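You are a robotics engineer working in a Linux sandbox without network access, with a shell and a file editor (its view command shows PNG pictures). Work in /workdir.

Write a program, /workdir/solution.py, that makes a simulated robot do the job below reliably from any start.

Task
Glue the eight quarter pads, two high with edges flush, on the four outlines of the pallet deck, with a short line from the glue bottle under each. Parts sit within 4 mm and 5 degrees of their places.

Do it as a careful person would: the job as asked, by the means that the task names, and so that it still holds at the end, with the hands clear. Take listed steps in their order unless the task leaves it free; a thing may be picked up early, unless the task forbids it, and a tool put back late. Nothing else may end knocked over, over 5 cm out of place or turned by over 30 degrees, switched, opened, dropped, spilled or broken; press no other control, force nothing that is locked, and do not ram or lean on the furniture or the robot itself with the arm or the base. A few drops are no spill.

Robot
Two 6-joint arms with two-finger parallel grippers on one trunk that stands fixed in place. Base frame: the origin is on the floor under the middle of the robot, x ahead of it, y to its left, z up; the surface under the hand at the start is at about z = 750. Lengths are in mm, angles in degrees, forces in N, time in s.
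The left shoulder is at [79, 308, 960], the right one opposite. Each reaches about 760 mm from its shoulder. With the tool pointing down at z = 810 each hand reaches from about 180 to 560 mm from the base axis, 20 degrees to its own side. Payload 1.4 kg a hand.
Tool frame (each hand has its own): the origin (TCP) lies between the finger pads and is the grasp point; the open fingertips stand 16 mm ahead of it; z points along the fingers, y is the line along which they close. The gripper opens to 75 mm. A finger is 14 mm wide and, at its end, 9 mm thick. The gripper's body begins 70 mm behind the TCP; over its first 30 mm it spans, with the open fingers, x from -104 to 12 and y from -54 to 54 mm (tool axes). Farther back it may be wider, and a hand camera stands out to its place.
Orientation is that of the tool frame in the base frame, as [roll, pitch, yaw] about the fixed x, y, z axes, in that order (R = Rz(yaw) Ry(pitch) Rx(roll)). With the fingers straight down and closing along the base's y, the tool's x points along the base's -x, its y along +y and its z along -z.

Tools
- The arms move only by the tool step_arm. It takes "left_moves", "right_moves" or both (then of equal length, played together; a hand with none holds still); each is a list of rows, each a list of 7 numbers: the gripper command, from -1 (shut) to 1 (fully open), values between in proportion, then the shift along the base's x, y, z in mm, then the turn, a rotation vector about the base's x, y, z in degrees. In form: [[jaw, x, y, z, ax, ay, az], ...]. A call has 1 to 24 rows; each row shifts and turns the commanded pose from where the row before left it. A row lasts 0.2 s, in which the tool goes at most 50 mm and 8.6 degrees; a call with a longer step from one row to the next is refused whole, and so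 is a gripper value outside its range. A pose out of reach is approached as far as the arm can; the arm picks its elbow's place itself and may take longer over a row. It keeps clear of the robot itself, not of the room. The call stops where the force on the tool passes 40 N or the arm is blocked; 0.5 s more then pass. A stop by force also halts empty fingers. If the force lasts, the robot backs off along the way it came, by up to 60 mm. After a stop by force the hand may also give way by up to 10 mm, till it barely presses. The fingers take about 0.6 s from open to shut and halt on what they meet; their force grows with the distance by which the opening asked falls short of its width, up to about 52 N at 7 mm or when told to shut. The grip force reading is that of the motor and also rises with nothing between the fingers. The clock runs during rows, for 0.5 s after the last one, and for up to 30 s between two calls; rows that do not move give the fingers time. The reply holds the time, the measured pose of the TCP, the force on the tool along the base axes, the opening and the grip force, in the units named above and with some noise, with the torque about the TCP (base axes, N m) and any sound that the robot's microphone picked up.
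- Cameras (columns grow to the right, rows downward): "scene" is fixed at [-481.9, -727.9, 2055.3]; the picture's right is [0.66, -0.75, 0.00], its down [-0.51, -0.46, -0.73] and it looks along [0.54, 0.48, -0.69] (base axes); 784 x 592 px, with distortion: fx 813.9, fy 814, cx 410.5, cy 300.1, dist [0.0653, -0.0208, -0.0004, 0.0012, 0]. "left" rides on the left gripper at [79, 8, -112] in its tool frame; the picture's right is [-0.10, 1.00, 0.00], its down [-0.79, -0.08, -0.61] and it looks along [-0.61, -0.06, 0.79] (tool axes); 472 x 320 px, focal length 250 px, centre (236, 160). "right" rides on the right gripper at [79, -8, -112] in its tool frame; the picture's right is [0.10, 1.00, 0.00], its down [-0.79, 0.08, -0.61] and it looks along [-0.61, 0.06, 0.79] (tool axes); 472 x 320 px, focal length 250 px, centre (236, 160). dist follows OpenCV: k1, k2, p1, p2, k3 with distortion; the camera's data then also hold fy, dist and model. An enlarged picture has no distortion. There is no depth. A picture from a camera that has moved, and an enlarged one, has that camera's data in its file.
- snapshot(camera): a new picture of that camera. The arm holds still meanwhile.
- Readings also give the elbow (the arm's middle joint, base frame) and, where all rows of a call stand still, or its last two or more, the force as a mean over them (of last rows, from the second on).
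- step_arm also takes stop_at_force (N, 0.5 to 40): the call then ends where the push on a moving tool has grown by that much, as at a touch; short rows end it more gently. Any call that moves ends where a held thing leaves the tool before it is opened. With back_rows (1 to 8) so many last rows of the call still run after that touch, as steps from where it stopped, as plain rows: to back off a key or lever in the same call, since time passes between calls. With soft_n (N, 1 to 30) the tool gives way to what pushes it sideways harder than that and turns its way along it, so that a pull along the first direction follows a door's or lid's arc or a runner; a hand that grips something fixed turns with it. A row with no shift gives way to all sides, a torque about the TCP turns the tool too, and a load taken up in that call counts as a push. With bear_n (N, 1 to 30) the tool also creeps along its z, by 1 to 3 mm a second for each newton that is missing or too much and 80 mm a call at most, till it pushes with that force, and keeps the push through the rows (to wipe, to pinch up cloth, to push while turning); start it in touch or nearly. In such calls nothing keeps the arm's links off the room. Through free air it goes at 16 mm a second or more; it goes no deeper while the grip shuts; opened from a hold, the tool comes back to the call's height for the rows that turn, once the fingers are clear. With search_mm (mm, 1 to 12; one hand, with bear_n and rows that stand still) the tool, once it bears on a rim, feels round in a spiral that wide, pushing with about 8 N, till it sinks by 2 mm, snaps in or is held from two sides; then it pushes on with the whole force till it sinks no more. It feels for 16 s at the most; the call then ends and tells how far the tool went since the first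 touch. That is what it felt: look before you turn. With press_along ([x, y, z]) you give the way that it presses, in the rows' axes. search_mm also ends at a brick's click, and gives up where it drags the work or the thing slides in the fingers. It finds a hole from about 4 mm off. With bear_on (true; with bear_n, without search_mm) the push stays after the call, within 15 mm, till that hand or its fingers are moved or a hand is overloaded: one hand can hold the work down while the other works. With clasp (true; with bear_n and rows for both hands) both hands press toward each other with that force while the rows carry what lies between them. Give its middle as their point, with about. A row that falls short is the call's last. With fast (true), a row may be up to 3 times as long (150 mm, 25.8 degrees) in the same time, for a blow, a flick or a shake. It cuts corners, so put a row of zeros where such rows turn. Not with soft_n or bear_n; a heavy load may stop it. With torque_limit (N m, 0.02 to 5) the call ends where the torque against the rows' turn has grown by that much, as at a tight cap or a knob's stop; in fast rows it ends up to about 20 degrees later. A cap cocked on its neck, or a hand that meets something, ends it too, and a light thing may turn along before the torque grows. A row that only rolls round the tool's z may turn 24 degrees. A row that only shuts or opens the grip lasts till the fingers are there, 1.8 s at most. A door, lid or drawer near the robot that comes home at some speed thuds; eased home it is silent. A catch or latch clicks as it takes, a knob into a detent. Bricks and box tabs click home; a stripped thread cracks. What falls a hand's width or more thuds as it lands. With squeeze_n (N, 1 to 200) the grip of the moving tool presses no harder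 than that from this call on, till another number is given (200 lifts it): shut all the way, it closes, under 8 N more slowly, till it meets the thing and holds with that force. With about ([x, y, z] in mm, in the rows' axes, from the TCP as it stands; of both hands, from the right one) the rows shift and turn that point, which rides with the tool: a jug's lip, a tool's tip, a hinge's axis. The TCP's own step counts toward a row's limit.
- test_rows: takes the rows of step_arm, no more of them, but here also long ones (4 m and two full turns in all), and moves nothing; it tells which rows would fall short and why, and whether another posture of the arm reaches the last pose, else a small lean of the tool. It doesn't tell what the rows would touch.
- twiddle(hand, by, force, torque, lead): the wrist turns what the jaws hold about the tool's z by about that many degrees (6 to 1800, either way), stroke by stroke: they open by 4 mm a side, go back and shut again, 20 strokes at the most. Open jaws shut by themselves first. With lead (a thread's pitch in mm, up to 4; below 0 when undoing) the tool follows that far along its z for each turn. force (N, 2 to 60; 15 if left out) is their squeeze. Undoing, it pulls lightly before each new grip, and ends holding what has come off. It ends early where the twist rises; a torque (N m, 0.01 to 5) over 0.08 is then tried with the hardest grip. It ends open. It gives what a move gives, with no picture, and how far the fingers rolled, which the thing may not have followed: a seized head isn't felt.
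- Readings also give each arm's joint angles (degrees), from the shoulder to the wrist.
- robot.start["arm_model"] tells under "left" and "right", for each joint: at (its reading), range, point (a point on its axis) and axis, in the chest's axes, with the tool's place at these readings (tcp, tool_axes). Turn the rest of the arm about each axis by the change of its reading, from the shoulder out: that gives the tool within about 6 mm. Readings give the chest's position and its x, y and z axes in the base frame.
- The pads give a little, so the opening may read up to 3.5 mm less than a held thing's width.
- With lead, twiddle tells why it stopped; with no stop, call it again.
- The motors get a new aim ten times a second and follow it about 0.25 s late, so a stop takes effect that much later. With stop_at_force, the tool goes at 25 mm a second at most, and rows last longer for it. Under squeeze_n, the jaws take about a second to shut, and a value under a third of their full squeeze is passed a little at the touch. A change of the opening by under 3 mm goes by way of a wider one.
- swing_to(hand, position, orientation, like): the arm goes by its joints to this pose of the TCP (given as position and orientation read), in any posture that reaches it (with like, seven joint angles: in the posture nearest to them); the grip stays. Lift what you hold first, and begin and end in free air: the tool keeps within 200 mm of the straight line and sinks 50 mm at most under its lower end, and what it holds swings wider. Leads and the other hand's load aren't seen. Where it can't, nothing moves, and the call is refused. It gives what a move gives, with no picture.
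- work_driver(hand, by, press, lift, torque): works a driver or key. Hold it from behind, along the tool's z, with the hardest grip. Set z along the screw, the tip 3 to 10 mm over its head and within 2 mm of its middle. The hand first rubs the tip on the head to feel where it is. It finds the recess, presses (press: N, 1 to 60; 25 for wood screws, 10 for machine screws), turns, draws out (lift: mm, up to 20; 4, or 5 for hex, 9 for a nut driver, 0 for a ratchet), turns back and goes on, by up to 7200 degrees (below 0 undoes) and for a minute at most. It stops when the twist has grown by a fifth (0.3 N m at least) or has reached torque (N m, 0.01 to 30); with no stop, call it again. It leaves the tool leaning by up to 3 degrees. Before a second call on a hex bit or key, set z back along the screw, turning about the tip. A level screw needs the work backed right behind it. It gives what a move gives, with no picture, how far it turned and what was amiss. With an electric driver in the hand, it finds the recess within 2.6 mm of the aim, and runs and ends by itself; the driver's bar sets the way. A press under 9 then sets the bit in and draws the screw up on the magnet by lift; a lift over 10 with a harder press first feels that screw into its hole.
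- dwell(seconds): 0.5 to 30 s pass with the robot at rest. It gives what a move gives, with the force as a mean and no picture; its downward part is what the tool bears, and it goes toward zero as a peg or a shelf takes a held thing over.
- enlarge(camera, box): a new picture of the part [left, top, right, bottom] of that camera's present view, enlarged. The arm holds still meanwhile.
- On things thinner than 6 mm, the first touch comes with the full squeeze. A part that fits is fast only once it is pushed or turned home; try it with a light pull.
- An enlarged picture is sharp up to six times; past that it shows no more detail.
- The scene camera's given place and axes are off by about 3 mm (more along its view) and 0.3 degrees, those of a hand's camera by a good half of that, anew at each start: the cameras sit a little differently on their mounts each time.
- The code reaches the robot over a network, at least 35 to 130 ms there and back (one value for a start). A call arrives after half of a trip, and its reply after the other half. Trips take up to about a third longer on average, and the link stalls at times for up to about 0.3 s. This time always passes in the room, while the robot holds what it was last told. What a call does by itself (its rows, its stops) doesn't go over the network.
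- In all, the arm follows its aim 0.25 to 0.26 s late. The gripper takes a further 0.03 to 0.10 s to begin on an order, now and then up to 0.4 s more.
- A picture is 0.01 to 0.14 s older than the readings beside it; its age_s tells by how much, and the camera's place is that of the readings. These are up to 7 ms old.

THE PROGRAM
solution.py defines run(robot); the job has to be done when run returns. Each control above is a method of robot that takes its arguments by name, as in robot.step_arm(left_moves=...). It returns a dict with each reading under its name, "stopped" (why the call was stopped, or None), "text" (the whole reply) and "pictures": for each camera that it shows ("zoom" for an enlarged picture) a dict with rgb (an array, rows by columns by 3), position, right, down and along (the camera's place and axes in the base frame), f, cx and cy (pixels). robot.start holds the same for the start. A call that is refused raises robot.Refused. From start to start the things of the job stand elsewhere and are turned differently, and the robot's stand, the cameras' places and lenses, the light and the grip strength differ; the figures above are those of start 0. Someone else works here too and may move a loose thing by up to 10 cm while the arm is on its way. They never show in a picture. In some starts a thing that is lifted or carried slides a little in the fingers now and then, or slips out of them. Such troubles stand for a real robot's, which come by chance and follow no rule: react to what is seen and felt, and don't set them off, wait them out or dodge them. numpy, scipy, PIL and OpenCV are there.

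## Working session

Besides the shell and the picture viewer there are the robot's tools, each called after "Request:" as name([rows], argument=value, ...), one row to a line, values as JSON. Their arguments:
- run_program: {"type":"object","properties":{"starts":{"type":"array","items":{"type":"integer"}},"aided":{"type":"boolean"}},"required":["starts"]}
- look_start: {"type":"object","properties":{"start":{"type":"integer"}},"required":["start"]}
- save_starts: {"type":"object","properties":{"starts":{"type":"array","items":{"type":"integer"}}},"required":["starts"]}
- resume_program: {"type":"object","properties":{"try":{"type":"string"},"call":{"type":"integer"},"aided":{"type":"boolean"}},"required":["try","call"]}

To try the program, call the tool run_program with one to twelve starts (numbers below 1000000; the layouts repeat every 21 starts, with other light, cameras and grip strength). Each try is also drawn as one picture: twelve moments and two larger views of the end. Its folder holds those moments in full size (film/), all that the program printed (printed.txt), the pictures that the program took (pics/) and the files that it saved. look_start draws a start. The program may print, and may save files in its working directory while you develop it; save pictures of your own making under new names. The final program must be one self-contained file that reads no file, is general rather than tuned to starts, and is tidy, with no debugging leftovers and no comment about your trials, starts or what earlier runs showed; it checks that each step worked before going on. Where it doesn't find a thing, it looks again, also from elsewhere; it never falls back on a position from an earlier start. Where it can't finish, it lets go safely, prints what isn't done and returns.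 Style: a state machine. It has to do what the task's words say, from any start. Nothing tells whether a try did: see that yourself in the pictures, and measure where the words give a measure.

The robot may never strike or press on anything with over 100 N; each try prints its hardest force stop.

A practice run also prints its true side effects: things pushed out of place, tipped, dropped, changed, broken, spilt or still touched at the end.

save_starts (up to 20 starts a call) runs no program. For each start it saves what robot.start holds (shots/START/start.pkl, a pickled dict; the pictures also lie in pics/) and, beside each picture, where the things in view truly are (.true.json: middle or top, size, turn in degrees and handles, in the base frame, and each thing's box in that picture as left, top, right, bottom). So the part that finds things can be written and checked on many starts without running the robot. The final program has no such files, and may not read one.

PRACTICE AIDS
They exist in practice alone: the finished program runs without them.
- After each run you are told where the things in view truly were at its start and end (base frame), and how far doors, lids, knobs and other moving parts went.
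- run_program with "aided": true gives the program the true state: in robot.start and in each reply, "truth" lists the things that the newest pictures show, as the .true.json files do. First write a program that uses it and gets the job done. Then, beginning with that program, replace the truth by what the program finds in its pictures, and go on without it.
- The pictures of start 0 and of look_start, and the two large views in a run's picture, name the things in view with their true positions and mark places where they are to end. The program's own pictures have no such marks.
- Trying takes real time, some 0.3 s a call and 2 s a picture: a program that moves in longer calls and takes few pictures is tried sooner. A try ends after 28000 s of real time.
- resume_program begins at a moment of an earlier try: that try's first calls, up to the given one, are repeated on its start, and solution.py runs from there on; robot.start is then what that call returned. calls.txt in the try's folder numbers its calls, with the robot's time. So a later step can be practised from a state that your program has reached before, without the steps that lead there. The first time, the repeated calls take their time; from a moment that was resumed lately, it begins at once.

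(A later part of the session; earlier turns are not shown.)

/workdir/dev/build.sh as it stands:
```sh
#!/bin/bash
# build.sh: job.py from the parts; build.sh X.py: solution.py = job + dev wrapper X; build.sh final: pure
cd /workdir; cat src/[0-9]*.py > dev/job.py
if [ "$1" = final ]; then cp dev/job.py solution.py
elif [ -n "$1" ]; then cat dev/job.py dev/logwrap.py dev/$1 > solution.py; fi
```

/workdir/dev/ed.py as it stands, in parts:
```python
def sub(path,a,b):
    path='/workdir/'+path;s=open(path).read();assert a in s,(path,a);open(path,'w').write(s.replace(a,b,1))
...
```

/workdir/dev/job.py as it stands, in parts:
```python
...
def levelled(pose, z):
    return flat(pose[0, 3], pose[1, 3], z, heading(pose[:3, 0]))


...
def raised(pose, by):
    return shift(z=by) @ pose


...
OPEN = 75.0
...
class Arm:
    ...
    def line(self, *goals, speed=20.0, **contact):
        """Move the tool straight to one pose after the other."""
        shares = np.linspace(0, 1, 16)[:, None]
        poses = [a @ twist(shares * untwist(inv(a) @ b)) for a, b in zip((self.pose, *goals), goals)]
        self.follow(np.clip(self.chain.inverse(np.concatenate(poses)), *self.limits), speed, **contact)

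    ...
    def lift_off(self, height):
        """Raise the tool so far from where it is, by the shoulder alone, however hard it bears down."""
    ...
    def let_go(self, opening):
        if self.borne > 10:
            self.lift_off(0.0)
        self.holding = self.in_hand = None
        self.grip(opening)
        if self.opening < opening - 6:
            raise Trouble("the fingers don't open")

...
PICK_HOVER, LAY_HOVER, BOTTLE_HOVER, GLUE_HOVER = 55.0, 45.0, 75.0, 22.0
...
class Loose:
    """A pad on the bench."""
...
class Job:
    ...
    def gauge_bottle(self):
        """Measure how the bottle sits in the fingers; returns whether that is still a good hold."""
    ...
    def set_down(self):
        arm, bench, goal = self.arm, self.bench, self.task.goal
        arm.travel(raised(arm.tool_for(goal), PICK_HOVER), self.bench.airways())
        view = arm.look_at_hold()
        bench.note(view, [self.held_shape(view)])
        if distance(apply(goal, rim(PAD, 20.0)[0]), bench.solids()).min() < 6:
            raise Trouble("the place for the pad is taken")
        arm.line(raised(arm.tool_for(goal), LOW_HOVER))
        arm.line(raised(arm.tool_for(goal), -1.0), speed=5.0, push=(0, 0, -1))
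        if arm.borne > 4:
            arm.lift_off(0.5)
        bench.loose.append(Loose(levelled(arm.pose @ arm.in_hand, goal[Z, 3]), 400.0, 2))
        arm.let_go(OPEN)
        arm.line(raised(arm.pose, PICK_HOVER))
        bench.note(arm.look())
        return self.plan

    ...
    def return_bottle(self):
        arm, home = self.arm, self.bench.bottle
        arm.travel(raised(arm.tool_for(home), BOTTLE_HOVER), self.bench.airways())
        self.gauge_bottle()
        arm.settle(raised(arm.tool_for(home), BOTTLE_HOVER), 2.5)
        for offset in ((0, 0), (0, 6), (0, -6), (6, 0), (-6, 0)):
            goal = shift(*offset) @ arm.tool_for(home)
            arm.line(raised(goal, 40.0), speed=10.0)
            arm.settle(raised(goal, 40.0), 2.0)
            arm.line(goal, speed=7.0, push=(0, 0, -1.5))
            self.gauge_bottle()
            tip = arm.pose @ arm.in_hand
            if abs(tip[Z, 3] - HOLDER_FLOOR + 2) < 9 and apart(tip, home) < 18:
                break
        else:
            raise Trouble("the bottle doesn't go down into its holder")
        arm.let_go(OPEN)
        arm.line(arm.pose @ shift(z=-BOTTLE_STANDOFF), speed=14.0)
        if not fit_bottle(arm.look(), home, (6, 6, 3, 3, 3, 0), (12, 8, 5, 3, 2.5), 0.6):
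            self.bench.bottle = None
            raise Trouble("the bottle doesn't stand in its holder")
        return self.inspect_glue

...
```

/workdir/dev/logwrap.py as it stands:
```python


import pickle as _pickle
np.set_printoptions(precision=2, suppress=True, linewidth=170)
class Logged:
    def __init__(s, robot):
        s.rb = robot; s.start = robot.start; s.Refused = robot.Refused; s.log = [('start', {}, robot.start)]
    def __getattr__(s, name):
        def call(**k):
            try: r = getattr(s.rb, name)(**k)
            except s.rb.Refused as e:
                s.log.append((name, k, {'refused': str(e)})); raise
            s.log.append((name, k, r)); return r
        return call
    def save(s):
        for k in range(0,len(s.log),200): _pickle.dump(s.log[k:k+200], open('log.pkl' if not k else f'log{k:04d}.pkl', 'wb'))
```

```bash
cd /workdir; cat src/30_arm.py
```

```text
# ------------------------------------------------------------------------------------------ arms

OPEN = 75.0
SHOULDER = np.eye(6)[1]
ROW_GRAIN = np.repeat([0.1, 0.01], 3)      # the robot rounds the numbers of a row to these
# A thing to hold: balls that cover it and its weight's middle (in its own frame), and how to grip it.
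Load = namedtuple("Load", "balls weight middle width squeeze")
LOADS = {
    "pad": Load(np.array([(x, y, 0, 15) for x in (-38, -13, 13, 38) for y in (-14, 14)]), 0.2, (0, 0, 0), 53.0, 30.0),
    "bottle": Load(np.array([(0, 0, 9, 9), (0, 0, 24, 16), *[(0, 0, z, 23) for z in range(45, 126, 20)]]),
                   1.7, (0, 0, 80), 42.0, 200.0),
    "deck": Load(np.zeros((0, 4)), 2.2, (0, 0, 0), 53.0, 45.0),
}
Sighting = namedtuple("Sighting", "arm reading rising deck doubt")   # the deck in the camera's frame


class Arm:
    """One arm. The poses given to it and by it are true ones, as far as it is calibrated."""

    # Its errors: the joints' zeros, their sag and their play, the camera's mount, the arm's stand.
    USUAL = np.r_[[0] * 6, 0, 0.04, 0, 0.1, 0.2, 0, 0.12, [0.05] * 5, [0] * 12]
    DOUBT = np.r_[1.0, 1.0, 1.0, 2.5, 1.5, 2.5, 0.01, 0.04, 0.04, 0.3, 0.3, 0.01, [0.05] * 6,
                  [2.0] * 3, [0.2] * 3, 4.0, 4.0, 2.0, 0.6, 0.6, 0.01]

    def __init__(self, robot, hand):
        self.robot, self.hand = robot, hand
        self.side = 1 if hand == "left" else -1
        self.motors = self.chain = Chain(self.side)
        self.errors = self.USUAL.copy()
        self.reply = robot.start
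        self.aim = self.read_pose()
        self.mount = inv(self.aim) @ camera_pose(robot.start["pictures"][hand])
        self.adrift = False                  # whether the robot has changed that aim by itself
        self.lead = np.zeros(6)              # what the joints' aims need beyond their friction
        self.rising = np.zeros(6, int)       # the way each joint went last
        self.slack = np.zeros(6)             # how much of its friction each joint's aim has taken up
        self.jaw = OPEN
        self.holding = None                  # a key of LOADS
        self.in_hand = None                  # its pose in the tool frame
        self.taken_from = None               # its pose before it was lifted
        self.mishaps = []                    # the poses at which something went wrong
        self.rest = self.motors.stand @ turn(Z, 60.0 * self.side) @ shift(250.0, 0.0, 60.0) @ pointing(20.0)

    # -- readings

    def read_pose(self):
        pose = shift(*self.reply[f"{self.hand}_position"])
        pose[:3, :3] = Rotation.from_euler("xyz", self.reply[f"{self.hand}_orientation"], degrees=True).as_matrix()
        return pose

    def deviation(self, reading, rising, errors):
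        """What to add to the motors' readings to get the true joint angles."""
        return errors[:6] + errors[6:12] * self.motors.weight_moments(reading) - errors[12:18] * (2 * rising - 1)

    def tool_and_camera(self, reading, rising, errors):
        tool = Chain(self.side, errors[24:]).forward(reading + self.deviation(reading, rising, errors))
        return tool, tool @ self.mount @ twist(errors[18:24])

    @property
    def q(self):
        reading = self.motors.inverse(self.read_pose())
        return reading + self.deviation(reading, self.rising, self.errors)

    @property
    def pose(self):
        return self.chain.forward(self.q)

    @property
    def limits(self):
        return JOINT_RANGE + self.errors[:6]

    @property
    def opening(self):
        return self.reply[f"{self.hand}_gripper_width"]

    @property
    def borne(self):
        """The upward force on the tool."""
        return self.reply[f"{self.hand}_force"][Z]

    def look(self):
        picture = self.robot.snapshot(camera=self.hand)["pictures"][self.hand]
        reading = self.motors.inverse(self.read_pose())
        tool, camera = self.tool_and_camera(reading, self.rising, self.errors)
        body = shape_of(block(np.eye(4), (-104, 12), (-54, 54), (-100, -67.5)))
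        fingers = [apply(tool, finger(sign, self.opening)) for sign in (-1, 1)]
        view = View(picture, camera, [apply(tool, body), shape_of(SHELF)], fingers)
        view.reading, view.tool = reading, tool
        return view

    def guard_gap(self, q, opening):
        return self.motors.guard_gap(q - self.errors[:6], min(opening, 56))

    def effort(self, poses, opening, solids):
        """A cost for each pose that grows near the joints' limits and the solids; inf where it can't be."""
        q = self.chain.inverse(poses)
        margin = np.minimum(q - self.limits[0], self.limits[1] - q).min(-1)
        cost = np.full(margin.shape, np.inf)
        within = margin > 3
        if within.any():
            q = q[within]
            room = self.chain.clearance(q, opening, solids)
            near = (poses[within][:, X, 3] < 320) & (room > 0)
            room[near] = np.minimum(room[near], self.guard_gap(q[near], opening))
            strain = 30 * np.exp(-margin[within] / 7) + 40 * np.exp((JOINT_RANGE[0, 2] - q[:, 2]) / 12)
            cost[within] = np.where(room > 0, 25 * np.exp(-np.abs(room) / 5) + strain, np.inf)
        return cost + 30 * likeness(poses, self.mishaps)

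    # -- motion

    def send(self, steps, **options):
        """Play the steps; long ones are split into rows."""
        parts = np.maximum(norm(steps[:, :3], axis=1) / 49, norm(steps[:, 3:], axis=1) / 8.4).astype(int) + 1
        gone = np.round(np.cumsum(np.repeat(steps / parts[:, None], parts, 0), 0) / ROW_GRAIN)
        rows = [[2 * self.jaw / OPEN - 1, *row] for row in (np.diff(gone, axis=0, prepend=0) * ROW_GRAIN).tolist()]
        while rows:
            try:
                self.reply = self.robot.step_arm(**{f"{self.hand}_moves": rows[:24]}, **options)
            except self.robot.Refused as refusal:
                raise Trouble(f"a move was refused: {refusal}") from None
            if self.reply["stopped"]:
                self.aim, self.adrift = self.read_pose(), True
                raise Trouble(f"the {self.hand} arm was stopped: {self.reply['stopped']}")
            short = re.search(r"out of reach.*?row (\d+).*?short by ([\d.]+) mm and ([\d.]+)", self.reply["text"])
            played = int(short[1]) if short else 24      # a row that falls short is a call's last
            for row in rows[:played]:
                self.move_aim(row[1:])
            if short:
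                self.take_back(float(short[2]), float(short[3]))
            rows = rows[played:]

    def move_aim(self, step):
        turned = twist([0, 0, 0, *step[3:]]) @ self.aim
        turned[:3, 3] = self.aim[:3, 3] + step[:3]
        self.aim = turned

    def take_back(self, millimetres, degrees):
        """Where a row falls short by so much, the robot puts its aim back to what it can reach."""
        reached = self.motors.forward(self.motors.inverse(self.read_pose()) + self.slack + self.lead)
        step = step_between(self.aim, reached).reshape(2, 3)
        self.move_aim((step * np.minimum(1, np.c_[[millimetres, degrees]] / (norm(step, axis=1, keepdims=True) + 1e-9))).ravel())
        if millimetres > 12 or degrees > 8:
            raise Trouble(f"a pose is out of the {self.hand} arm's reach")

    def aim_at(self, angles):
        """Take the motors' aims through these joint angles, and give the arm time to get there."""
        poses = np.concatenate([self.aim[None], self.motors.forward(np.clip(angles, *JOINT_RANGE))])
        self.send(np.vstack([step_between(poses[:-1], poses[1:]), np.zeros((1, 6))]))

    def paced(self, path, speed):
        """Joint angles along a path, one set for each row: `speed` mm a row, eased at both ends."""
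        poses = self.chain.forward(path)
        steps = step_between(poses[:-1], poses[1:])
        turns = np.maximum(norm(steps[:, 3:], axis=1), np.abs(np.diff(path, axis=0)).max(1))
        cost = np.maximum(norm(steps[:, :3], axis=1) / speed, turns / min(7.5, speed / 4))
        gone = np.r_[0, np.cumsum(cost + 1e-9)]
        rows = np.arange(int(gone[-1]) + (3 if gone[-1] > 1 else 2))
        shares = np.cumsum(np.minimum(1, np.minimum((rows + 1) / 1.8, (len(rows) - rows) / 2.8)))
        return np.stack([np.interp(shares / shares[-1] * gone[-1], gone, joint) for joint in path.T], -1)

    def follow(self, path, speed, push=None, at=(0, 0, 0), free=False):
        """Go along a path of joint angles, with the aims led ahead by what friction and load take.
        `push` is the force to exert at the point `at` of the tool frame, where the move touches.
        A wide miss at the end of a `free` path means that the robot has held its aim back unsaid."""
        rows, last = self.paced(path, speed), self.q
        rising = []
        for q in rows:
            moves = np.abs(q - last) > 0.03
            self.rising = np.where(moves, q > last, self.rising)
            last = np.where(moves, q, last)
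            rising.append(self.rising)
        rising = np.array(rising)
        aims = rows - self.deviation(rows - self.errors[:6], rising, self.errors) + (2 * rising - 1) * JOINT_FRICTION
        if self.holding:
            load = LOADS[self.holding]
            aims += self.chain.give(rows, (0, 0, load.weight), apply(self.in_hand, [load.middle])[0])
        if push is not None:
            aims += self.chain.give(rows, push, at)
        self.slack = (2 * self.rising - 1) * JOINT_FRICTION
        self.aim_at(aims + self.lead)
        miss = rows[-1] - self.q
        reached, expected = self.chain.forward(np.array([self.q, rows[-1] + self.lead]))
        astray = np.abs(miss + self.lead).max() > 2 and norm(step_between(reached, expected) * [1, 1, 1, 3, 3, 3]) > 13
        if push is None and (self.adrift or free and astray):
            self.aim, self.lead, self.adrift = self.motors.forward(aims[-1] - miss), np.zeros(6), False
        elif push is None:
            self.lead = np.clip(self.lead + 0.7 * np.clip(miss, -0.8, 0.8), -1.6, 1.6)

    def line(self, *goals, speed=20.0, **contact):
        """Move the tool straight to one pose after the other."""
        shares = np.linspace(0, 1, 16)[:, None]
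        poses = [a @ twist(shares * untwist(inv(a) @ b)) for a, b in zip((self.pose, *goals), goals)]
        self.follow(np.clip(self.chain.inverse(np.concatenate(poses)), *self.limits), speed, **contact)

    def settle(self, goal, within):
        """Make up for what the last move fell short of its goal."""
        for _ in range(3):
            if norm(step_between(self.pose, goal)[:3]) > within:
                self.line(goal, speed=8.0)
        if apart(self.pose, goal) > 9:
            raise Trouble(f"the {self.hand} hand doesn't get to its place")

    def approach(self, goal):
        """Stop with the fingertips just above what they are to grip."""
        self.line(raised(goal, 32.0))
        self.settle(raised(goal, 32.0), 2.0)

    def descend(self, goal):
        """Bring the open fingers straight down round it."""
        self.line(goal, speed=10.0)
        if self.pose[Z, 3] > goal[Z, 3] + 8:
            raise Trouble("the fingers don't get down")
        self.settle(goal, 3.0)

    def dip(self, height):
        """The turn of the shoulder that lowers the tool by so much."""
        return np.degrees(height / (apart(self.pose, self.chain.stand) - 20))

    def above(self, goal, height):
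        """The pose from which the shoulder alone lowers the tool to the goal."""
        return self.chain.forward(self.chain.inverse(goal) - self.dip(height) * SHOULDER)

    def nudge(self, turns, share, steps=1):
        """Turn joints a little, taking up that share of their friction. A joint that is to stand
        still has its aim put in the middle of its friction, so that it doesn't creep."""
        slack = np.where(turns * self.slack > 0, self.slack, share * np.sign(turns) * JOINT_FRICTION)
        start = self.motors.inverse(self.aim) + slack - self.slack
        self.rising, self.slack = np.where(turns, turns > 0, self.rising), slack
        self.aim_at(start + np.linspace(1 / steps, 1, steps)[:, None] * turns)

    def trims(self, goal):
        """The turns of the shoulder and of the wrist that lead to a goal close by, and the wrist's share of the way."""
        joints, needs = np.eye(6)[[1, 3, 4, 5]], [X, Y, Z, 5]
        effects = step_between(self.pose[None], self.chain.forward(self.q + 0.01 * joints))[:, needs] / 0.01
        turns = np.linalg.solve(effects.T, step_between(self.pose, goal)[needs])
        return turns[0], turns[1:] @ joints[1:], norm(turns[1:] @ effects[1:])

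    def line_up(self, goal, height, within):
        """Stop so high above a goal close by, where the shoulder alone would lower the tool to it."""
        for attempt in range(8):
            drop, wrist, miss = self.trims(goal)
            drop -= self.dip(height)
            drop *= abs(drop) > self.dip(0.4 * height)
            if miss < within + 0.08 * attempt and not drop and not self.slack[[0, 2]].any():
                break
            if self.borne > 14:
                raise Trouble("the hand bears on something")
            wrist *= np.abs(wrist) > [0, 0, 0, 0.08, 0.12, 0.45]
            self.nudge(0.75 * wrist + 0.8 * drop * SHOULDER, 0.7)
        if self.trims(goal)[2] > 3:
            raise Trouble(f"the {self.hand} hand can't be lined up")

    def touch_down(self, goal):
        """Lower the tool by the shoulder alone, till it is at the goal or gets no lower."""
        for _ in range(3):
            drop = self.trims(goal)[0]
            self.nudge((max(drop, 0.0) + self.dip(1.5)) * SHOULDER, 1.0, 2)
            if not self.dip(0.7) < self.trims(goal)[0] < drop - self.dip(0.4) and self.trims(goal)[0] < self.dip(2.5):
                break

    def lift_off(self, height):
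        """Raise the tool so far from where it is, by the shoulder alone, however hard it bears down."""
        strain = self.motors.inverse(self.aim) - self.motors.inverse(self.read_pose()) - self.slack - self.lead
        level = self.pose[Z, 3] + height
        self.nudge(-(self.dip(height) + max(strain @ SHOULDER, 0.0)) * SHOULDER, 1.0)
        for _ in range(4):
            if height > 1 and level - self.pose[Z, 3] > 1.5:
                self.nudge(-self.dip(level - self.pose[Z, 3]) * SHOULDER, 1.0)

    def press(self, force):
        """Bear straight down on what the tool touches."""
        self.aim_at(self.motors.inverse(self.aim) + self.chain.give(self.q[None], (0, 0, -force), (0, 0, 0)))

    def travel(self, goal, solids, speed=45.0):
        """Go to a pose by the lowest way that clears the solids."""
        start, end = self.q, np.clip(self.chain.inverse(goal), *self.limits)
        u = np.linspace(0, 1, 61)
        across = self.chain.forward(start + np.clip((u[:, None] - 0.12) / 0.76, 0, 1) * (end - start))
        arch = np.clip(np.minimum(u, 1 - u) / 0.22, 0, 1)
        least_lack, way, balls = np.inf, None, None
        if self.holding:
            balls = LOADS[self.holding].balls
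            balls = np.c_[apply(self.in_hand, balls[:, :3]), balls[:, 3]]
        for height in (0, 25, 50, 80, 120, 170, 230):
            path = np.clip(self.chain.inverse(raised(across, height * arch)), *self.limits)
            room = self.chain.clearance(path, max(self.jaw, self.opening), solids, balls)
            lack = (np.minimum(14, np.minimum(room[0] + 80 * u, room[-1] + 80 * (1 - u)) - 1) - room).max()
            if lack < least_lack - 1:
                least_lack, way = lack, path
            if lack <= 0:
                break
        if least_lack > 12:
            raise Trouble(f"no free way for the {self.hand} arm")
        self.follow(way, speed, free=True)
        if np.abs(self.q - way[-1]).max() > 2:
            self.line(goal)

    def grip(self, opening, squeeze=25.0):
        self.jaw = opening
        self.send(np.zeros((2, 6)), squeeze_n=squeeze)

    def take_hold(self, thing, pose, slack=2.5):
        """Shut the fingers on a thing, which is at that pose."""
        self.grip(0.0, LOADS[thing].squeeze)
        if not -5 < self.opening - LOADS[thing].width < slack:
            raise Trouble(f"the fingers shut to {self.opening:.0f} mm, not on the {thing}")
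        self.holding, self.in_hand, self.taken_from = thing, inv(self.pose) @ pose, pose

    def centre_hold(self):
        """Take the held pad to lie midway between the fingers, and square to them."""
        across = self.in_hand[:3, Y]
        square = twist([0, 0, 0, *np.degrees(np.cross(across, [0, np.sign(across[Y]), 0]))]) @ self.in_hand
        self.in_hand = shift(y=-square[Y, 3]) @ square

    def look_at_hold(self):
        view = self.look()
        if self.opening < 35:
            raise Trouble(f"the {self.holding} has left the fingers")
        return view

    def tool_for(self, pose):
        """The tool's pose that puts the held thing at that pose."""
        return pose @ inv(self.in_hand)

    def let_go(self, opening):
        if self.borne > 10:
            self.lift_off(0.0)
        self.holding = self.in_hand = None
        self.grip(opening)
        if self.opening < opening - 6:
            raise Trouble("the fingers don't open")

    def wait(self, seconds):
        self.reply = self.robot.dwell(seconds=float(np.clip(seconds, 0.5, 30)))


def calibrate(arms, sightings, deck):
    """Fit the arms' errors and the deck's pose to sightings of the deck; returns that pose."""
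    arms = [arm for arm in arms if any(sighting.arm is arm for sighting in sightings)]
    floor = np.diag([0.5, 0.5, 0.4, 0.08, 0.08, 0.08]) ** 2

    def unpack(x):
        return deck @ flat(x[0], x[1], 0.0, x[2]), x[3:].reshape(len(arms), -1)

    def residuals(x):
        pose, scores = unpack(x)
        parts = [x[3:]]
        for arm, score in zip(arms, scores):
            readings, rising, seen, doubt = map(np.array, zip(*[s[1:] for s in sightings if s.arm is arm]))
            _, cameras = arm.tool_and_camera(readings, rising, Arm.USUAL + score * Arm.DOUBT)
            error = untwist(inv(cameras @ seen) @ pose)
            error = np.linalg.solve(np.linalg.cholesky(doubt + floor), error[..., None]).ravel()
            parts.append(error / (1 + (error / 6) ** 2) ** 0.25)
        return np.concatenate(parts)

    start = np.r_[0, 0, 0, np.ravel([(arm.errors - Arm.USUAL) / Arm.DOUBT for arm in arms])]
    deck, scores = unpack(least_squares(residuals, start, ftol=1e-4).x)
    for arm, score in zip(arms, scores):
        arm.errors = Arm.USUAL + score * Arm.DOUBT
        arm.chain = Chain(arm.side, arm.errors[24:])
    return deck
```

```bash
cd /workdir/dev; cat ed.py; grep -n "LAYING =\|FETCHING =\|PICK_HOVER\b.*=" ../src/*.py | head; cat > e.py <<'EOF'
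from ed import *
sub(J, """        if arm.borne > 4:
            arm.lift_off(0.5)
        bench.loose.append(Loose(levelled(arm.pose @ arm.in_hand, goal[Z, 3]), 400.0, 2))
        arm.let_go(OPEN)
        arm.line(raised(arm.pose, PICK_HOVER))
""", """        arm.lift_off(1.0)      # a slanting finger sinks as it opens
        bench.loose.append(Loose(levelled(arm.pose @ arm.in_hand, goal[Z, 3]), 400.0, 2))
        arm.let_go(min(OPEN, arm.opening + 14))
        arm.line(raised(arm.pose, PICK_HOVER))
""")
sub(J, """            arm.line(goal, speed=7.0, push=(0, 0, -1.5))
            self.gauge_bottle()
""", """            arm.line(raised(goal, 5.0), speed=7.0, push=(0, 0, 0))
            if arm.borne < 10:
                arm.line(goal, speed=3.0, push=(0, 0, -1.5))
            self.gauge_bottle()
""")
EOF
PYTHONPATH=. python e.py; ./build.sh x_run.py
```

```text
def sub(path,a,b):
    path='/workdir/'+path;s=open(path).read();assert a in s,(path,a);open(path,'w').write(s.replace(a,b,1))
def between(path,a,b,new):
    "replace from the start of a up to (not including) b"
    path='/workdir/'+path;s=open(path).read();i=s.index(a);j=s.index(b,i+1) if b else len(s);open(path,'w').write(s[:i]+new+s[j:])
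B,V,A,P,J=['src/'+n for n in ('10_base.py','20_vision.py','30_arm.py','40_plan.py','50_job.py')]
../src/40_plan.py:4:PICK_HOVER, LAY_HOVER, BOTTLE_HOVER, GLUE_HOVER = 55.0, 45.0, 75.0, 22.0
../src/40_plan.py:51:LAYING, FETCHING = laying_grips(), fetching_grips()
../src/40_plan.py:488:            cost = grip_efforts(arm, pads, LAYING, PICK_HOVER, self.solids(but=spot)).max(0)
```

```bash
cd /workdir; cat src/40_plan.py
```

```text
# ------------------------------------------------------------------------------- the bench, plans

PICK_HOVER, LAY_HOVER, BOTTLE_HOVER, GLUE_HOVER = 55.0, 45.0, 75.0, 22.0
BOTTLE_STANDOFF = 60.0
CAREFUL = 24.0           # a cost up to which a pick is a sure thing
LINE = 60.0              # the length of a line of glue
MOST_STROKES = 6         # for one pad
HOOK_DEPTH = 14.0        # how far below its top a fingertip hooks a pad
LONGEST_HAUL = 58.0      # how far one end of the deck may be drawn out; its middle goes less than 5 cm
NEAR_EDGE = shift(0.0, -DECK[Y], -2 * DECK[Z])     # in the deck's frame
DRAG = 0.5               # the share of a pressing fingertip's way that a pad follows
LOOK_TILTS = (-15, 0, 15, 30)     # with the first, the camera looks almost straight down
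ENDS = turn(Z, np.array([0.0, 180.0]))     # a pad can be taken from either end

# Doubts about the deck's pose: from anywhere, from over a spot, and from near where it was last seen.
LOST = (6.0, 6.0, 3.0, 1.0, 1.0, 2.0)
ROUGH = (2.0, 2.0, 1.2, 0.25, 0.25, 0.4)
LEVEL = (1.5, 1.5, 0.3, 0.08, 0.08, 0.2)
KNOWN = (0.5, 0.8, 0.12, 0.04, 0.04, 0.12)

# Ways to hold a pad: the tool's poses in the pad's frame, a cost for each, and the opening to use.
Grips = namedtuple("Grips", "poses costs opening")


def some(grips, which):
    return Grips(grips.poses[which], grips.costs[which], grips.opening)


def laying_grips():
    """Square grips near the pad's middle, with which it can be laid exactly."""
    tilt, back = combinations((0, -10, -20, 10, 20, 28, 35), (0, -20, 12, 24))
    costs = 0.3 * np.abs(tilt) + 0.012 * tilt ** 2 + 0.015 * back ** 2 + 20 * (back < 0)
    return some(Grips(shift(-back, 0.0, 6.0) @ pointing(tilt), costs, 68.0), (back >= 0) | (tilt <= 20))


def fetching_grips():
    """Grips that only bring a pad nearer. For more reach they may be slanted, askew or at its very end."""
    tilt, back, roll, yaw = combinations((-20, 0, 15, 28, 36, 42, 47, 51), (-20, 0, 12, 24, 34, 42), (0, -9, 9, -15, 15), (0, -16, 16))
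    poses = turn(Z, yaw) @ turn(X, roll) @ pointing(tilt)
    lowest = apply(poses, np.vstack([finger(sign, 70.0)[:4] for sign in (-1, 1)]))[..., Z].min(1)
    z = 5 - PAD[Z] - lowest - np.abs(roll) / 4 + 0.8 * np.maximum(tilt - 42, 0) * (roll == 0)
    y = (8 * poses[:, X, Z] * poses[:, X, Y] + (2.5 - z) * poses[:, Z, Y]) / poses[:, Y, Y]
    poses = shift(-back, y, z) @ poses
    bite = PAD[X] - np.abs(apply(poses, [(0, -28, 9), (0, 28, 9)])[..., X]).max(1)
    costs = 0.1 * np.abs(tilt) + 0.02 * np.maximum(tilt - 35, 0) ** 2 + 0.6 * np.abs(roll) + np.abs(yaw)
    keep = (bite > 10) & (roll * yaw >= 0) & ((yaw == 0) | (tilt > 20))
    return some(Grips(poses, costs + 40 * np.exp(-bite / 10), OPEN), keep)


LAYING, FETCHING = laying_grips(), fetching_grips()


@dataclass(eq=False)
class Loose:
    """A pad on the bench."""
    pose: np.ndarray
    seen_from: float     # the distance at which its pose was measured
    hits: int = 1
    tried: tuple = ()    # the tool's poses in the attempts on it that failed

    def reluctance(self, tools):
        """A cost for doing again what has failed."""
        return 10.0 * len(self.tried) + 25 * likeness(tools, self.tried)


@dataclass(eq=False)
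class Spot:
    """An outline and what stands on it; poses are in the deck's frame."""
    place: np.ndarray
    pads: list
    glued_at: float = -np.inf
    drawn_at: float = None
    strokes: int = 0
    white: float = 0.0   # the area of glue seen on it

    def add(self, pad):
        self.pads.append(pad)
        self.glued_at, self.strokes, self.white = -np.inf, 0, 0

    def surface(self, layer=None):
        return raised(self.place, 2 * PAD[Z] * (len(self.pads) if layer is None else layer))


# A pad's move: `grip` is the tool in the pad's frame; it goes to `spot`, or else to `goal` on the bench.
Move = namedtuple("Move", "cost arm pad start grip goal spot")
Pull = namedtuple("Pull", "cost arm pad start end force way length")
Gluing = namedtuple("Gluing", "cost arm grip take strokes")      # strokes: spot, start, end
Haul = namedtuple("Haul", "cost arm spot grip goal")             # grip: the tool in the deck's frame


def overlap(pad, other):
    return distance(apply(pad, [(-24, 0, 0), (0, 0, 0), (24, 0, 0)]), [Solid(other, PAD)]).min() < 12


def nearer_end(pad, like):
    """A pad's pose, taken from the end that makes it most like another."""
    return pad @ ENDS[int(pad[:3, X] @ like[:3, X] < 0)]


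def shelf_gap(deck, spot):
    """The room between the robot's shelf and the stack that is to stand on a spot."""
    return distance(apply(deck @ spot.surface(2), rim(PAD, 1.0)[0]), [SHELF]).min(-1)


def propped(deck, slope, rise=0.0):
    """The deck sloping up from its near edge, which is on the jig's floor or so far above it."""
    return levelled(deck @ NEAR_EDGE, DECK_TOP - 2 * DECK[Z] + rise) @ turn(X, slope) @ inv(NEAR_EDGE)


def ground(top):
    return block(np.eye(4), (-1000, 1500), (-1500, 1500), (0, top))


def grip_efforts(arm, pads, grips, hover, solids):
    """The effort for each pad pose, end and grip, at the pad and above it."""
    tools = pads[..., None, None, :, :] @ ENDS[:, None] @ grips.poses
    cost = arm.effort(tools, grips.opening, solids)
    fine = np.isfinite(cost)
    cost[fine] = np.maximum(cost[fine], arm.effort(raised(tools[fine], hover), grips.opening, solids))
    return cost


def fingertip_strokes(pad, way, arm):
    """Tool poses from which the shut fingers can draw a pad along `way`, hooked behind one of its
    sides or else pressing on its top; for each, how far it can take the pad and how askew it acts."""
    lean, tilt, spin = combinations((0, -12, 12, -26, 26), (0, 20, 33, 42, 49, 55, 60, 65), (0, -70, 70, -88, 88, -105, 105))
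    turned = turn(Z, heading(pad[:3, 3] - arm.chain.stand[:3, 3]) + lean) @ pointing(tilt) @ turn(Z, spin)
    sections = np.vstack([finger(sign, 0.0)[:12] for sign in (-1, 1)]).reshape(2, 3, 4, 3)
    points = apply(turned, np.linspace(sections[:, :-1], sections[:, 1:], 9).reshape(-1, 3))
    lowest, every = points[np.arange(len(points)), points[..., Z].argmin(1)], np.arange(len(points))
    local = way @ pad[:3, :3]
    sides = [*[(x, y * PAD[Y], 0, y) for x in (-38, -18, 0, 18, 38) for y in (-1, 1)], (-PAD[X], 0, -1, 0), (PAD[X], 0, 1, 0)]
    for x, y, *normal in [*sides, *product((-34, -12, 12, 34), (-15, 0, 15), [0], [0])]:
        contact, outward = apply(pad, [(x, y, PAD[Z])])[0], pad[:3, :2] @ normal
        if outward @ way < -0.6:
            below = points[..., Z] < lowest[:, None, Z] + HOOK_DEPTH + 2
            places = contact + 5 * outward - points[every, np.where(below, points @ outward, np.inf).argmin(1)]
            places[:, Z] = contact[Z] - HOOK_DEPTH - lowest[:, Z]
            askew = 0.15 * abs(x * local[Y] - y * local[X]) + 25 * (1 + outward @ way)
            yield shift(*places.T) @ turned, np.inf, askew + 0.08 * tilt
        elif not outward.any():
            ahead = ((PAD[:2] - [x, y] * np.sign(local[:2])) / (np.abs(local[:2]) + 1e-6)).min()
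            yield shift(*(contact - lowest).T) @ turned, (ahead - 20) / (1 / DRAG - 1), 12 + 0.08 * tilt


class Bench:
    """What is known of the things, and the plans that follow from it."""

    def __init__(self, deck, arms):
        self.deck, self.arms = deck, arms
        self.frame = levelled(deck, TABLE)
        self.spots = [Spot(shift(x, y), []) for x, y in OUTLINES]
        self.loose = []
        self.bottle = None
        self.card_end = 55.0
        self.daring = CAREFUL     # the most that a pick may cost

    @property
    def bearer(self):
        """The arm that holds the bottle, if any."""
        return next((arm for arm in self.arms if arm.holding == "bottle"), None)

    # -- what stands in the way

    def surroundings(self):
        """The robot's shelf and what lines the work top: racks left, stock right, the card behind."""
        far = [x for x, y, _ in apply(inv(self.frame), [pad.pose[:3, 3] for pad in self.sure_pads()] or np.zeros((0, 3)))
               if x > -50 and y > 250]
        self.card_end = min([self.card_end, *[x - 90 for x in far]])
        return [SHELF,
                block(self.frame, (-1000, -435), (-130, 150), (0, 110)),
                block(self.frame, (-1000, -450), (105, 200), (0, 138)),
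                block(self.frame, (485, 1200), (-60, 700), (0, 180)),
                block(self.frame @ shift(y=266.0) @ turn(X, -20.0), (-1000, self.card_end), (0, 200), (0, 290))]

    def jig(self):
        """The jig with the deck in it."""
        corners = np.vstack([apply(inv(self.frame) @ self.deck, rim(DECK, 300.0)[0]), (-160, -114, -3), (160, 114, 0)])
        return block(self.frame, *np.array([corners.min(0), corners.max(0)]).T - [[0], [0], [2]])

    def stacks(self, layers=0, but=None):
        heights = [(spot, max(len(spot.pads), layers)) for spot in self.spots if spot is not but]
        return [Solid(self.deck @ raised(spot.place, n * PAD[Z]), PAD * [1, 1, n]) for spot, n in heights if n]

    def holder(self, with_bottle=True):
        if self.bottle is None:
            return []
        solids = [column(self.bottle, 30, TABLE, HOLDER_RIM), Solid(levelled(self.bottle, TABLE), np.array([0, 0, 8.0]), 46)]
        return solids + [column(self.bottle, BOTTLE_RADIUS, TABLE, HOLDER_FLOOR + BOTTLE_LENGTH)] * with_bottle

    def standing_bottle(self):
        return self.holder(not self.bearer)[2:]

    def solids(self, but=None, layers=0, with_bottle=True):
        return (self.surroundings() + self.holder(with_bottle) + self.stacks(layers, but)
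                + [Solid(pad.pose, PAD) for pad in self.loose if pad is not but])

    def airways(self):
        """The solids for a journey, which keeps above the loose pads wherever they may lie."""
        top = HOLDER_FLOOR + BOTTLE_LENGTH if self.bottle is None else TABLE + 2 * PAD[Z] + 5
        return self.surroundings() + self.holder(not self.bearer) + self.stacks() + [ground(top)]

    def supports(self):
        """What a falling pad can come to rest on."""
        return [ground(TABLE), block(self.frame, (-165, 165), (-120, 120), (0, 8)),
                block(self.deck, *np.c_[-DECK, DECK][:2], (-40, 0)), *self.solids()[len(self.surroundings()):]]

    # -- where the pads are

    def note(self, view, hidden=()):
        """Bring the loose pads up to date with a picture."""
        hidden = [*hidden, *[shape_of(solid) for solid in self.stacks() + self.standing_bottle()]]
        fresh = [pose for pose in find_pads(view, self.frame, self.deck, hidden) if self.on_top(pose, 0.0)]
        mask, cardboard = view.without(hidden), view.cardboard()
        for pad in list(self.loose):
            span = norm(pad.pose[:3, 3] - view.eye) ** 2 / (view.eye[Z] - TABLE)
            match = [k for k, pose in enumerate(fresh) if overlap(pose, pad.pose)]
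            top = apply(pad.pose, np.c_[combinations((-38, 0, 38), (-16, 16)).T, [PAD[Z]] * 6])
            if match:
                pose = fresh.pop(match[0])
                pad.hits += 1
                if span < pad.seen_from or span < 500:
                    pad.pose, pad.seen_from = pose, span
            elif span < 900 and view.shows(top, mask).all() and view.sample(cardboard, view.pixels(top)).mean() < 0:
                self.loose.remove(pad)
        self.loose += [Loose(pose, norm(pose[:3, 3] - view.eye) ** 2 / (view.eye[Z] - TABLE)) for pose in fresh]

    def sight(self, view, spot, deck, hidden=(), doubts=(ROUGH,)):
        """The deck near a guess, as a picture shows it round a spot; None if the picture is at odds with that.
        Of the doubts, a wider one has to fit clearly better."""
        fits = [self.track_deck(view, spot.place, deck, hidden, doubt) for doubt in doubts]
        fit = fits[np.argmax([fit.found * (1 - 0.03 * k) - 2 * k for k, fit in enumerate(fits)])]
        return fit.pose if fit.found >= 0.45 * fit.shown - 5 else None

    def find_deck_again(self, view, guesses, doubt):
        """Take the deck to be where it fits a picture best; returns whether it does fit."""
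        fits, before = [], self.deck
        for self.deck in guesses:
            fits.append(self.track_deck(view, np.eye(4), self.deck, (), doubt))
        fit = max(fits, key=lambda fit: fit.found)
        fits = fit.found >= max(60, 0.55 * fit.shown)
        self.deck = fit.pose if fits else before
        return fits

    def track_deck(self, view, place, deck, hidden, doubt):
        """Fit the deck by its edges, its outlines and the pads laid so far; `doubt` holds at a place on it."""
        def model(frame):
            groups = by_contrast(view, frame, flat_edges(view, frame, apply(local, points), normals, None, masks[0]))
            for other in self.spots:
                if other.pads:
                    edges = top_edges(view, frame, local @ other.pads[-1], masks[len(other.pads)])
                    groups += [*by_contrast(view, frame, edges, 0.75), foot_edges(view, frame, local @ other.place, beside)]
                else:
                    groups.append(outline_edges(view, frame, local @ other.place, masks[0]))
            return groups

        local, (points, normals) = inv(place), rim(DECK, 5.0, 5.0)
        masks = [self.clear_above(view, layer, hidden) for layer in range(3)]
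        laid = [shape_of(Solid(self.deck @ pad, PAD - 0.7)) for other in self.spots for pad in other.pads]
        beside = view.without(laid, masks[2], margin=0)
        fit = track(view, deck @ place, model, doubt, (8, 5, 3, 2, 2))
        return fit._replace(pose=fit.pose @ local)

    def clear_above(self, view, layer, hidden=()):
        """The part of a picture in which nothing stands before so many layers of pads."""
        taller = [Solid(self.deck @ pad, PAD + 0.5) for spot in self.spots for pad in spot.pads[layer:]]
        return view.without([*hidden, *map(shape_of, taller + self.standing_bottle())])

    def on_top(self, poses, margin):
        local = (inv(self.frame) @ poses)[..., :2, 3]
        low, high = np.array(BENCH).T
        return ((local > low + margin) & (local < high - margin)).all(-1)

    def sure_pads(self):
        return [pad for pad in self.loose if pad.hits > 1 or pad.seen_from < 350]

    def openings(self):
        """The places still to be filled, as spot and layer, the lower layer first."""
        return [(spot, layer) for layer in (0, 1) for spot in self.spots if len(spot.pads) <= layer]

    # -- plans for the pads

    def lay_costs(self, spot, layer):
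        """For each arm, end and laying grip; inf where that is more over the best than is dared."""
        pad = self.deck @ raised(spot.surface(layer), PAD[Z])
        solids = self.solids(but=spot) + [stack._replace(radius=8.0) for stack in self.stacks(layer + 1, spot)]
        costs = np.array([grip_efforts(arm, pad, LAYING, LAY_HOVER, solids) for arm in self.arms]) + LAYING.costs
        gaps = [arm.guard_gap(arm.chain.inverse(pad @ ENDS[:, None] @ LAYING.poses), OPEN) for arm in self.arms]
< truncated lines 290-300 >
..."
        costs = self.pick_efforts(pad.pose, pad, layers, grips, bearer) + extra
        costs += 25 * likeness(pad.pose @ ENDS[:, None] @ grips.poses, pad.tried)
        return np.where(costs < self.daring, costs + 10 * len(pad.tried), np.inf)

    def fetch_costs(self, pad, bearer=None):
        return self.pick_costs(pad, 0, FETCHING, FETCHING.costs, bearer)

    def matches(self):
        """The best moves that take pads straight to the places still to be filled: one list entry
        for each opening, None where no pad is handy."""
        openings, pads = self.openings(), self.sure_pads()
        picks = {layer: [self.pick_costs(pad, layer + 1, LAYING) for pad in pads] for layer in {layer for _, layer in openings}}
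        table = []
        for spot, layer in openings:
            lay = self.lay_costs(spot, layer)
            table.append([])
            for pad, pick in zip(pads, picks[layer]):
                total = pick.min(1) + lay.min(1)
                a, g = np.unravel_index(total.argmin(), total.shape)
                goal = raised(spot.surface(layer), PAD[Z]) @ ENDS[lay[a, :, g].argmin()]
                start = pad.pose @ ENDS[pick[a, :, g].argmin()]
                table[-1].append(Move(total[a, g], self.arms[a], pad, start, LAYING.poses[g], goal, spot))
        costs = [[min(move.cost, 2e4 / (1 + layer)) for move in row] for row, (_, layer) in zip(table, openings)]
        moves = [None] * len(openings)
        for row, col in zip(*linear_sum_assignment(np.reshape(costs, (len(openings), len(pads))))):
            if np.isfinite(table[row][col].cost):
                moves[row] = table[row][col]
        return moves

    def free_places(self, but=None):
        """Poses on the bench with room for a pad and for the fingers round it."""
        x, y, yaw = combinations(*[np.arange(low + 25, high, 25.0) for low, high in BENCH], (0, 45, 90, 135))
        places = self.frame @ flat(x, y, PAD[Z], yaw)
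        edge = apply(places, rim(PAD, 25.0)[0] - [0, 0, 10])
        free = distance(edge, self.solids(but=but) + [self.jig()]).min(1) > 24
        return places[free & (apply(inv(self.frame), edge)[..., Y].min(1) > BENCH[Y][0])]

    def prospects(self, places, pad, spot, layer):
        """For each place on the bench, the cost of getting a pad from there to the spot: straight
        or, if no arm that can lay it there can get at it now, by one more fetch."""
        lays = self.lay_costs(spot, layer).min(1)
        best = np.unique(np.argsort(lays)[:, :3 if self.daring == CAREFUL else 8])
        picks = self.pick_efforts(places, pad, layer + 1, some(LAYING, best)).min(2)
        costs = np.where(picks < 0.6 * self.daring, picks + lays[:, None, best], np.inf).min((0, 2))
        able = np.isfinite(lays.min(1))
        if self.daring > CAREFUL and self.fetch_costs(pad)[able].min() > 2 * CAREFUL:
            plain = some(FETCHING, FETCHING.costs < 12)
            picks = (self.pick_efforts(places, pad, 0, plain) + plain.costs)[able].min((0, 2, 3))
            costs = np.minimum(costs, np.where(picks < 1.5 * CAREFUL, picks + 70, np.inf))
        return costs

    def fetch(self, pad, spot, bearer):
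        """The best move of a pad to a place on the bench from which it can go on to the spot."""
        picks = self.fetch_costs(pad, bearer)
        if not np.isfinite(picks.min()):
            return None
        places = self.free_places(pad)
        onward = self.prospects(places, pad, spot, len(spot.pads))
        places, onward = places[np.isfinite(onward)], onward[np.isfinite(onward)]
        moves, solids = [], self.solids(but=pad) + [self.jig()]
        for arm, pick in zip(self.arms, picks):
            for g in np.argsort(pick.min(0))[:8]:
                if np.isfinite(pick[:, g].min()) and len(places):
                    total = grip_efforts(arm, places, some(FETCHING, [g]), PICK_HOVER, solids)[..., 0]
                    total += (3 * pick[:, g].min() + onward + 0.02 * apart(places, pad.pose))[:, None]
                    k, end = np.unravel_index(total.argmin(), total.shape)
                    start = pad.pose @ ENDS[pick[:, g].argmin()]
                    moves.append(Move(total[k, end], arm, pad, start, FETCHING.poses[g], places[k] @ ENDS[end], None))
        return cheapest(moves)

    def awkwardness(self, poses, pad, bearer):
        """How hard a pad would be to fetch in each of these poses."""
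        costs = self.pick_efforts(poses, pad, 0, FETCHING, bearer) + FETCHING.costs
        return np.minimum(costs.min((0, 2, 3)), 100.0)

    def pull(self, pad, bearer):
        """The best stroke that draws a pad along, on a straight way to where it is easier to fetch."""
        solids = self.solids(but=pad, with_bottle=not bearer) + [self.jig()]
        arms = [arm for arm in self.arms if arm is not bearer]
        ways, lengths = turn(Z, np.arange(0, 360, 20.0))[:, :3, X], np.array([0, 15, 30, 50, 70, 95, 125, 160.0])
        poses = shift(*np.moveaxis(lengths[:, None, None] * ways, -1, 0)) @ pad.pose
        gaps = distance(apply(poses, rim(PAD, 15.0)[0] - [0, 0, 10]), solids).min(-1)
        free = np.logical_and.accumulate((gaps >= np.minimum(12, gaps[0] - 1)) & self.on_top(poses, 25.0))
        free &= np.any([apart(poses, arm.chain.stand) < apart(pad.pose, arm.chain.stand) - 1 for arm in arms], 0)
        gains = np.zeros(free.shape)
        gains[free] = self.awkwardness(pad.pose[None], pad, bearer) - self.awkwardness(poses[free], pad, bearer)
        gains += 10 * len(pad.tried) * free - 0.1 * lengths[:, None]
        pulls = []
        for n in np.argsort(-gains.max(0)):
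            if gains[:, n].max() > 5 and len({tuple(pull.way) for pull in pulls}) < 3:
                pulls += self.strokes(arms, pad, ways[n], lengths[gains[:, n].argmax()], gains[:, n].max(), solids)
        return cheapest(pulls)

    @staticmethod
    def strokes(arms, pad, way, length, gain, solids):
        """The strokes that take a pad so far along a way, or a part of it."""
        pulls, solids = [], solids + [ground(TABLE - 4)]
        for arm in arms:
            for starts, most, askew in fingertip_strokes(pad.pose, way, arm):
                efforts = arm.effort(starts, 0.0, solids + [Solid(pad.pose, PAD - 9)])
                fine = np.flatnonzero(np.isfinite(efforts))
                starts, efforts, askew = starts[fine], efforts[fine], askew[fine]
                efforts = np.maximum(efforts, arm.effort(raised(starts, 30.0), 0.0, solids))
                for part in np.unique(np.minimum([18, 40, 65, 90], min(length, most))) if len(fine) and most > 8 else ():
                    ends = shift(*way * (part + 10 if np.isinf(most) else part / DRAG)) @ starts
                    efforts = np.maximum(efforts, arm.effort(ends, 0.0, solids))
                    cost = efforts + askew + pad.reluctance(starts) - gain - 15 * part / length
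                    k = cost.argmin()
                    if np.isfinite(cost[k]):
                        pulls.append(Pull(cost[k], arm, pad, starts[k], ends[k], 2.0 * np.isfinite(most), way, part))
        return pulls

    def next_task(self, wet):
        """What to do next, given the spots with wet glue: a Move, a Pull, a Gluing, a Haul or nothing."""
        for self.daring, layers in ((CAREFUL, 1), (np.inf, 1), (CAREFUL, 2), (np.inf, 2)):
            moves = dict(zip(self.openings(), self.matches()))
            next_up = {spot: move for (spot, layer), move in moves.items()
                       if layer == len(spot.pads) and (move or np.isfinite(self.lay_costs(spot, layer).min()))}
            ready = [next_up[spot] for spot in wet if next_up.get(spot)]
            due = {spot: move for spot, move in next_up.items() if len(spot.pads) < layers} or next_up
            lacking = [spot for spot in due if not due[spot]]
            promised = [move.pad for move in moves.values() if move]
            idle = [pad for pad in self.sure_pads() if pad not in promised and len(pad.tried) < 6]
            shielded = [pad for pad in idle if self.bottle is not None and apart(pad.pose, self.bottle) < 175]
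            if self.bearer:
                task = self.preparation(lacking, shielded, self.bearer)
            elif ready:
                task = ready[0]
            else:
                task = self.preparation(lacking, idle)
                task = self.clearing(lacking, shielded, task) or task or self.gluing([spot for spot in due if due[spot]])
            if task:
                return task
        return None if self.bearer else self.haul()

    def preparation(self, spots, pads, bearer=None):
        """A move or a pull that makes one of the pads handy for one of the spots."""
        for spot in spots:
            move = cheapest([self.fetch(pad, spot, bearer) for pad in pads])
            if move:
                return move
        return cheapest([self.pull(pad, bearer) for pad in pads if spots and np.isinf(self.fetch_costs(pad, bearer).min())])

    def clearing(self, spots, pads, otherwise):
        """A way to lift the bottle out, if that lets the other arm get at a pad which it could hardly move else."""
        if isinstance(otherwise, Move) or (otherwise and (otherwise.pad not in pads or otherwise.length > 25)):
            return None
        pads = [pad for pad in pads if self.fetch_costs(pad).min() > 50]
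        tasks = [(self.preparation(spots, pads, arm), arm) for arm in self.arms]
        return cheapest(plan._replace(cost=plan.cost + 3 * task.cost * isinstance(task, Pull))
                        for task, arm in tasks if task for plan in self.bottle_plans([arm], []))

    def putting_aside(self, arm, grip):
        """The best place on the bench for the pad that an arm holds."""
        places = self.free_places()
        cost = grip_efforts(arm, places, Grips(grip[None], None, OPEN), PICK_HOVER, self.solids() + [self.jig()])[..., 0]
        cost += 0.05 * apart(places, arm.pose)[:, None]
        k, end = np.unravel_index(cost.argmin(), cost.shape)
        return cheapest([Move(cost[k, end], arm, None, None, grip, places[k] @ ENDS[end], None)])

    def rescue(self, pad):
        """The best move of a pad that has fallen to that pose, to a free place on the bench."""
        moves, solids = [], self.solids(with_bottle=not self.bearer) + [self.jig(), ground(TABLE - 3)]
        for arm in [arm for arm in self.arms if arm is not self.bearer]:
            costs = grip_efforts(arm, pad, FETCHING, PICK_HOVER, solids) + FETCHING.costs
            end, g = np.unravel_index(costs.argmin(), costs.shape)
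            move = self.putting_aside(arm, FETCHING.poses[g])
            moves.append(move and move._replace(cost=costs.min(), start=pad @ ENDS[end]))
        return cheapest(moves)

    # -- plans for the deck, where the robot's shelf hangs over an outline

    def deck_at(self, length, end):
        """The deck with one end (-1 or 1) drawn so far away from the robot, and the other half as far."""
        way = flat(0.0, 0.75 * length, 0.0, end * np.degrees(length / (4 * DECK[X])))
        return propped(self.frame @ NEAR_EDGE @ way @ inv(NEAR_EDGE), PROPPED)

    def haul(self):
        """The best way to draw the deck clear of the shelf, with one of its far stacks for a handle."""
        covered = min((spot for spot, _ in self.openings()), key=lambda spot: shelf_gap(self.deck, spot))
        if shelf_gap(self.deck, covered) > 2:
            return None
        goals = [self.deck_at(length, np.sign(covered.place[X, 3])) for length in np.linspace(20, LONGEST_HAUL, 9)]
        goal, hauls = next((goal for goal in goals if shelf_gap(goal, covered) > 18), goals[-1]), []
        for arm, spot in product(self.arms, [spot for spot in self.spots if spot.pads and spot.place[Y, 3] > 0]):
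            pads = np.array([self.deck, goal]) @ spot.pads[-1]
            grips = spot.pads[-1] @ ENDS[:, None] @ LAYING.poses
            cost = grip_efforts(arm, pads, LAYING, PICK_HOVER, self.solids(but=spot)).max(0)
            cost += LAYING.costs + 0.5 * np.abs(grips[..., X, 3])
            hauls.append(Haul(cost.min(), arm, spot, grips.reshape(-1, 4, 4)[cost.argmin()], goal))
        return cheapest(hauls)

    # -- plans for the glue

    def gluing(self, spots):
        """The best way to take the bottle and draw a line on as many of these spots as one grip allows."""
        if self.bottle is None:
            return None
        spots = [spot for spot in spots if spot.strokes < MOST_STROKES]
        return cheapest(plan for plan in self.bottle_plans(self.arms, spots) if plan.strokes)

    def bottle_plans(self, arms, spots):
        headings = turn(Z, np.arange(0, 360, 10.0))
        solids = self.solids(with_bottle=False)
        for arm, tilt in product(arms, (30, 40, 50, 60)):
            grip = shift(z=BOTTLE_GRIP) @ pointing(tilt)

            def best_heading(tips, standoffs=0.0):
                tools = tips[:, None] @ headings @ grip @ shift(z=standoffs)
                twisted = np.abs(arm.chain.inverse(tools[0])[:, 4:] - [90, 0]) @ [0.3, 0.1]
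                cost = arm.effort(tools, OPEN, solids).max(0) + twisted
                return cost.min(), headings[cost.argmin()]

            tip = shift(*self.bottle[:3, 3])
            cost, facing = best_heading(raised(tip, np.array([0, BOTTLE_HOVER, 0])), [[0], [0], [-BOTTLE_STANDOFF]])
            strokes = []
            for spot in spots:
                lane = (0, 10, -10)[spot.strokes % 3]
                ends = self.deck @ spot.surface() @ shift(np.array([-LINE, LINE]) / 2, lane)
                ends = shift(*ends[np.argsort(-apart(ends, arm.chain.stand)), :3, 3].T)
                pressed = raised(np.linspace(*ends, 7), -8.0)
                effort, way = best_heading(np.concatenate([ends, raised(ends, GLUE_HOVER), pressed]))
                cost += min(effort, 1000)
                if np.isfinite(effort):
                    strokes.append((spot, *(ends @ way)))
            yield Gluing(cost + 0.5 * abs(tilt - 42), arm, grip, tip @ facing, strokes)

    # -- places to look from

    def viewpoints(self, arm, target, spans, tilts=LOOK_TILTS):
        """Tool poses that put a point in the free part of the picture, their joint angles and effort."""
        bearing, tilt, span = combinations(np.arange(0, 360, 15), tilts, spans)
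        poses = flat(*target[:3, 3], bearing) @ pointing(tilt) @ shift(0.42 * span - 79, 0.0, 112 - 0.91 * span)
        cost = arm.effort(raised(poses, -15.0), OPEN, self.airways()) + arm.effort(poses, OPEN, self.airways())
        sight = np.linspace(target[:3, 3] + [0, 0, 35], apply(poses, [(79, 0, -112)])[:, 0], 12)
        keep = (cost < 40) & (distance(sight, [SHELF] + self.standing_bottle()).min(0) > 10)
        return poses[keep], arm.chain.inverse(poses[keep]), (cost + 0.1 * span + 0.3 * np.abs(tilt))[keep]


def cheapest(plans):
    return min((plan for plan in plans if plan and np.isfinite(plan.cost)), key=lambda plan: plan.cost, default=None)
```

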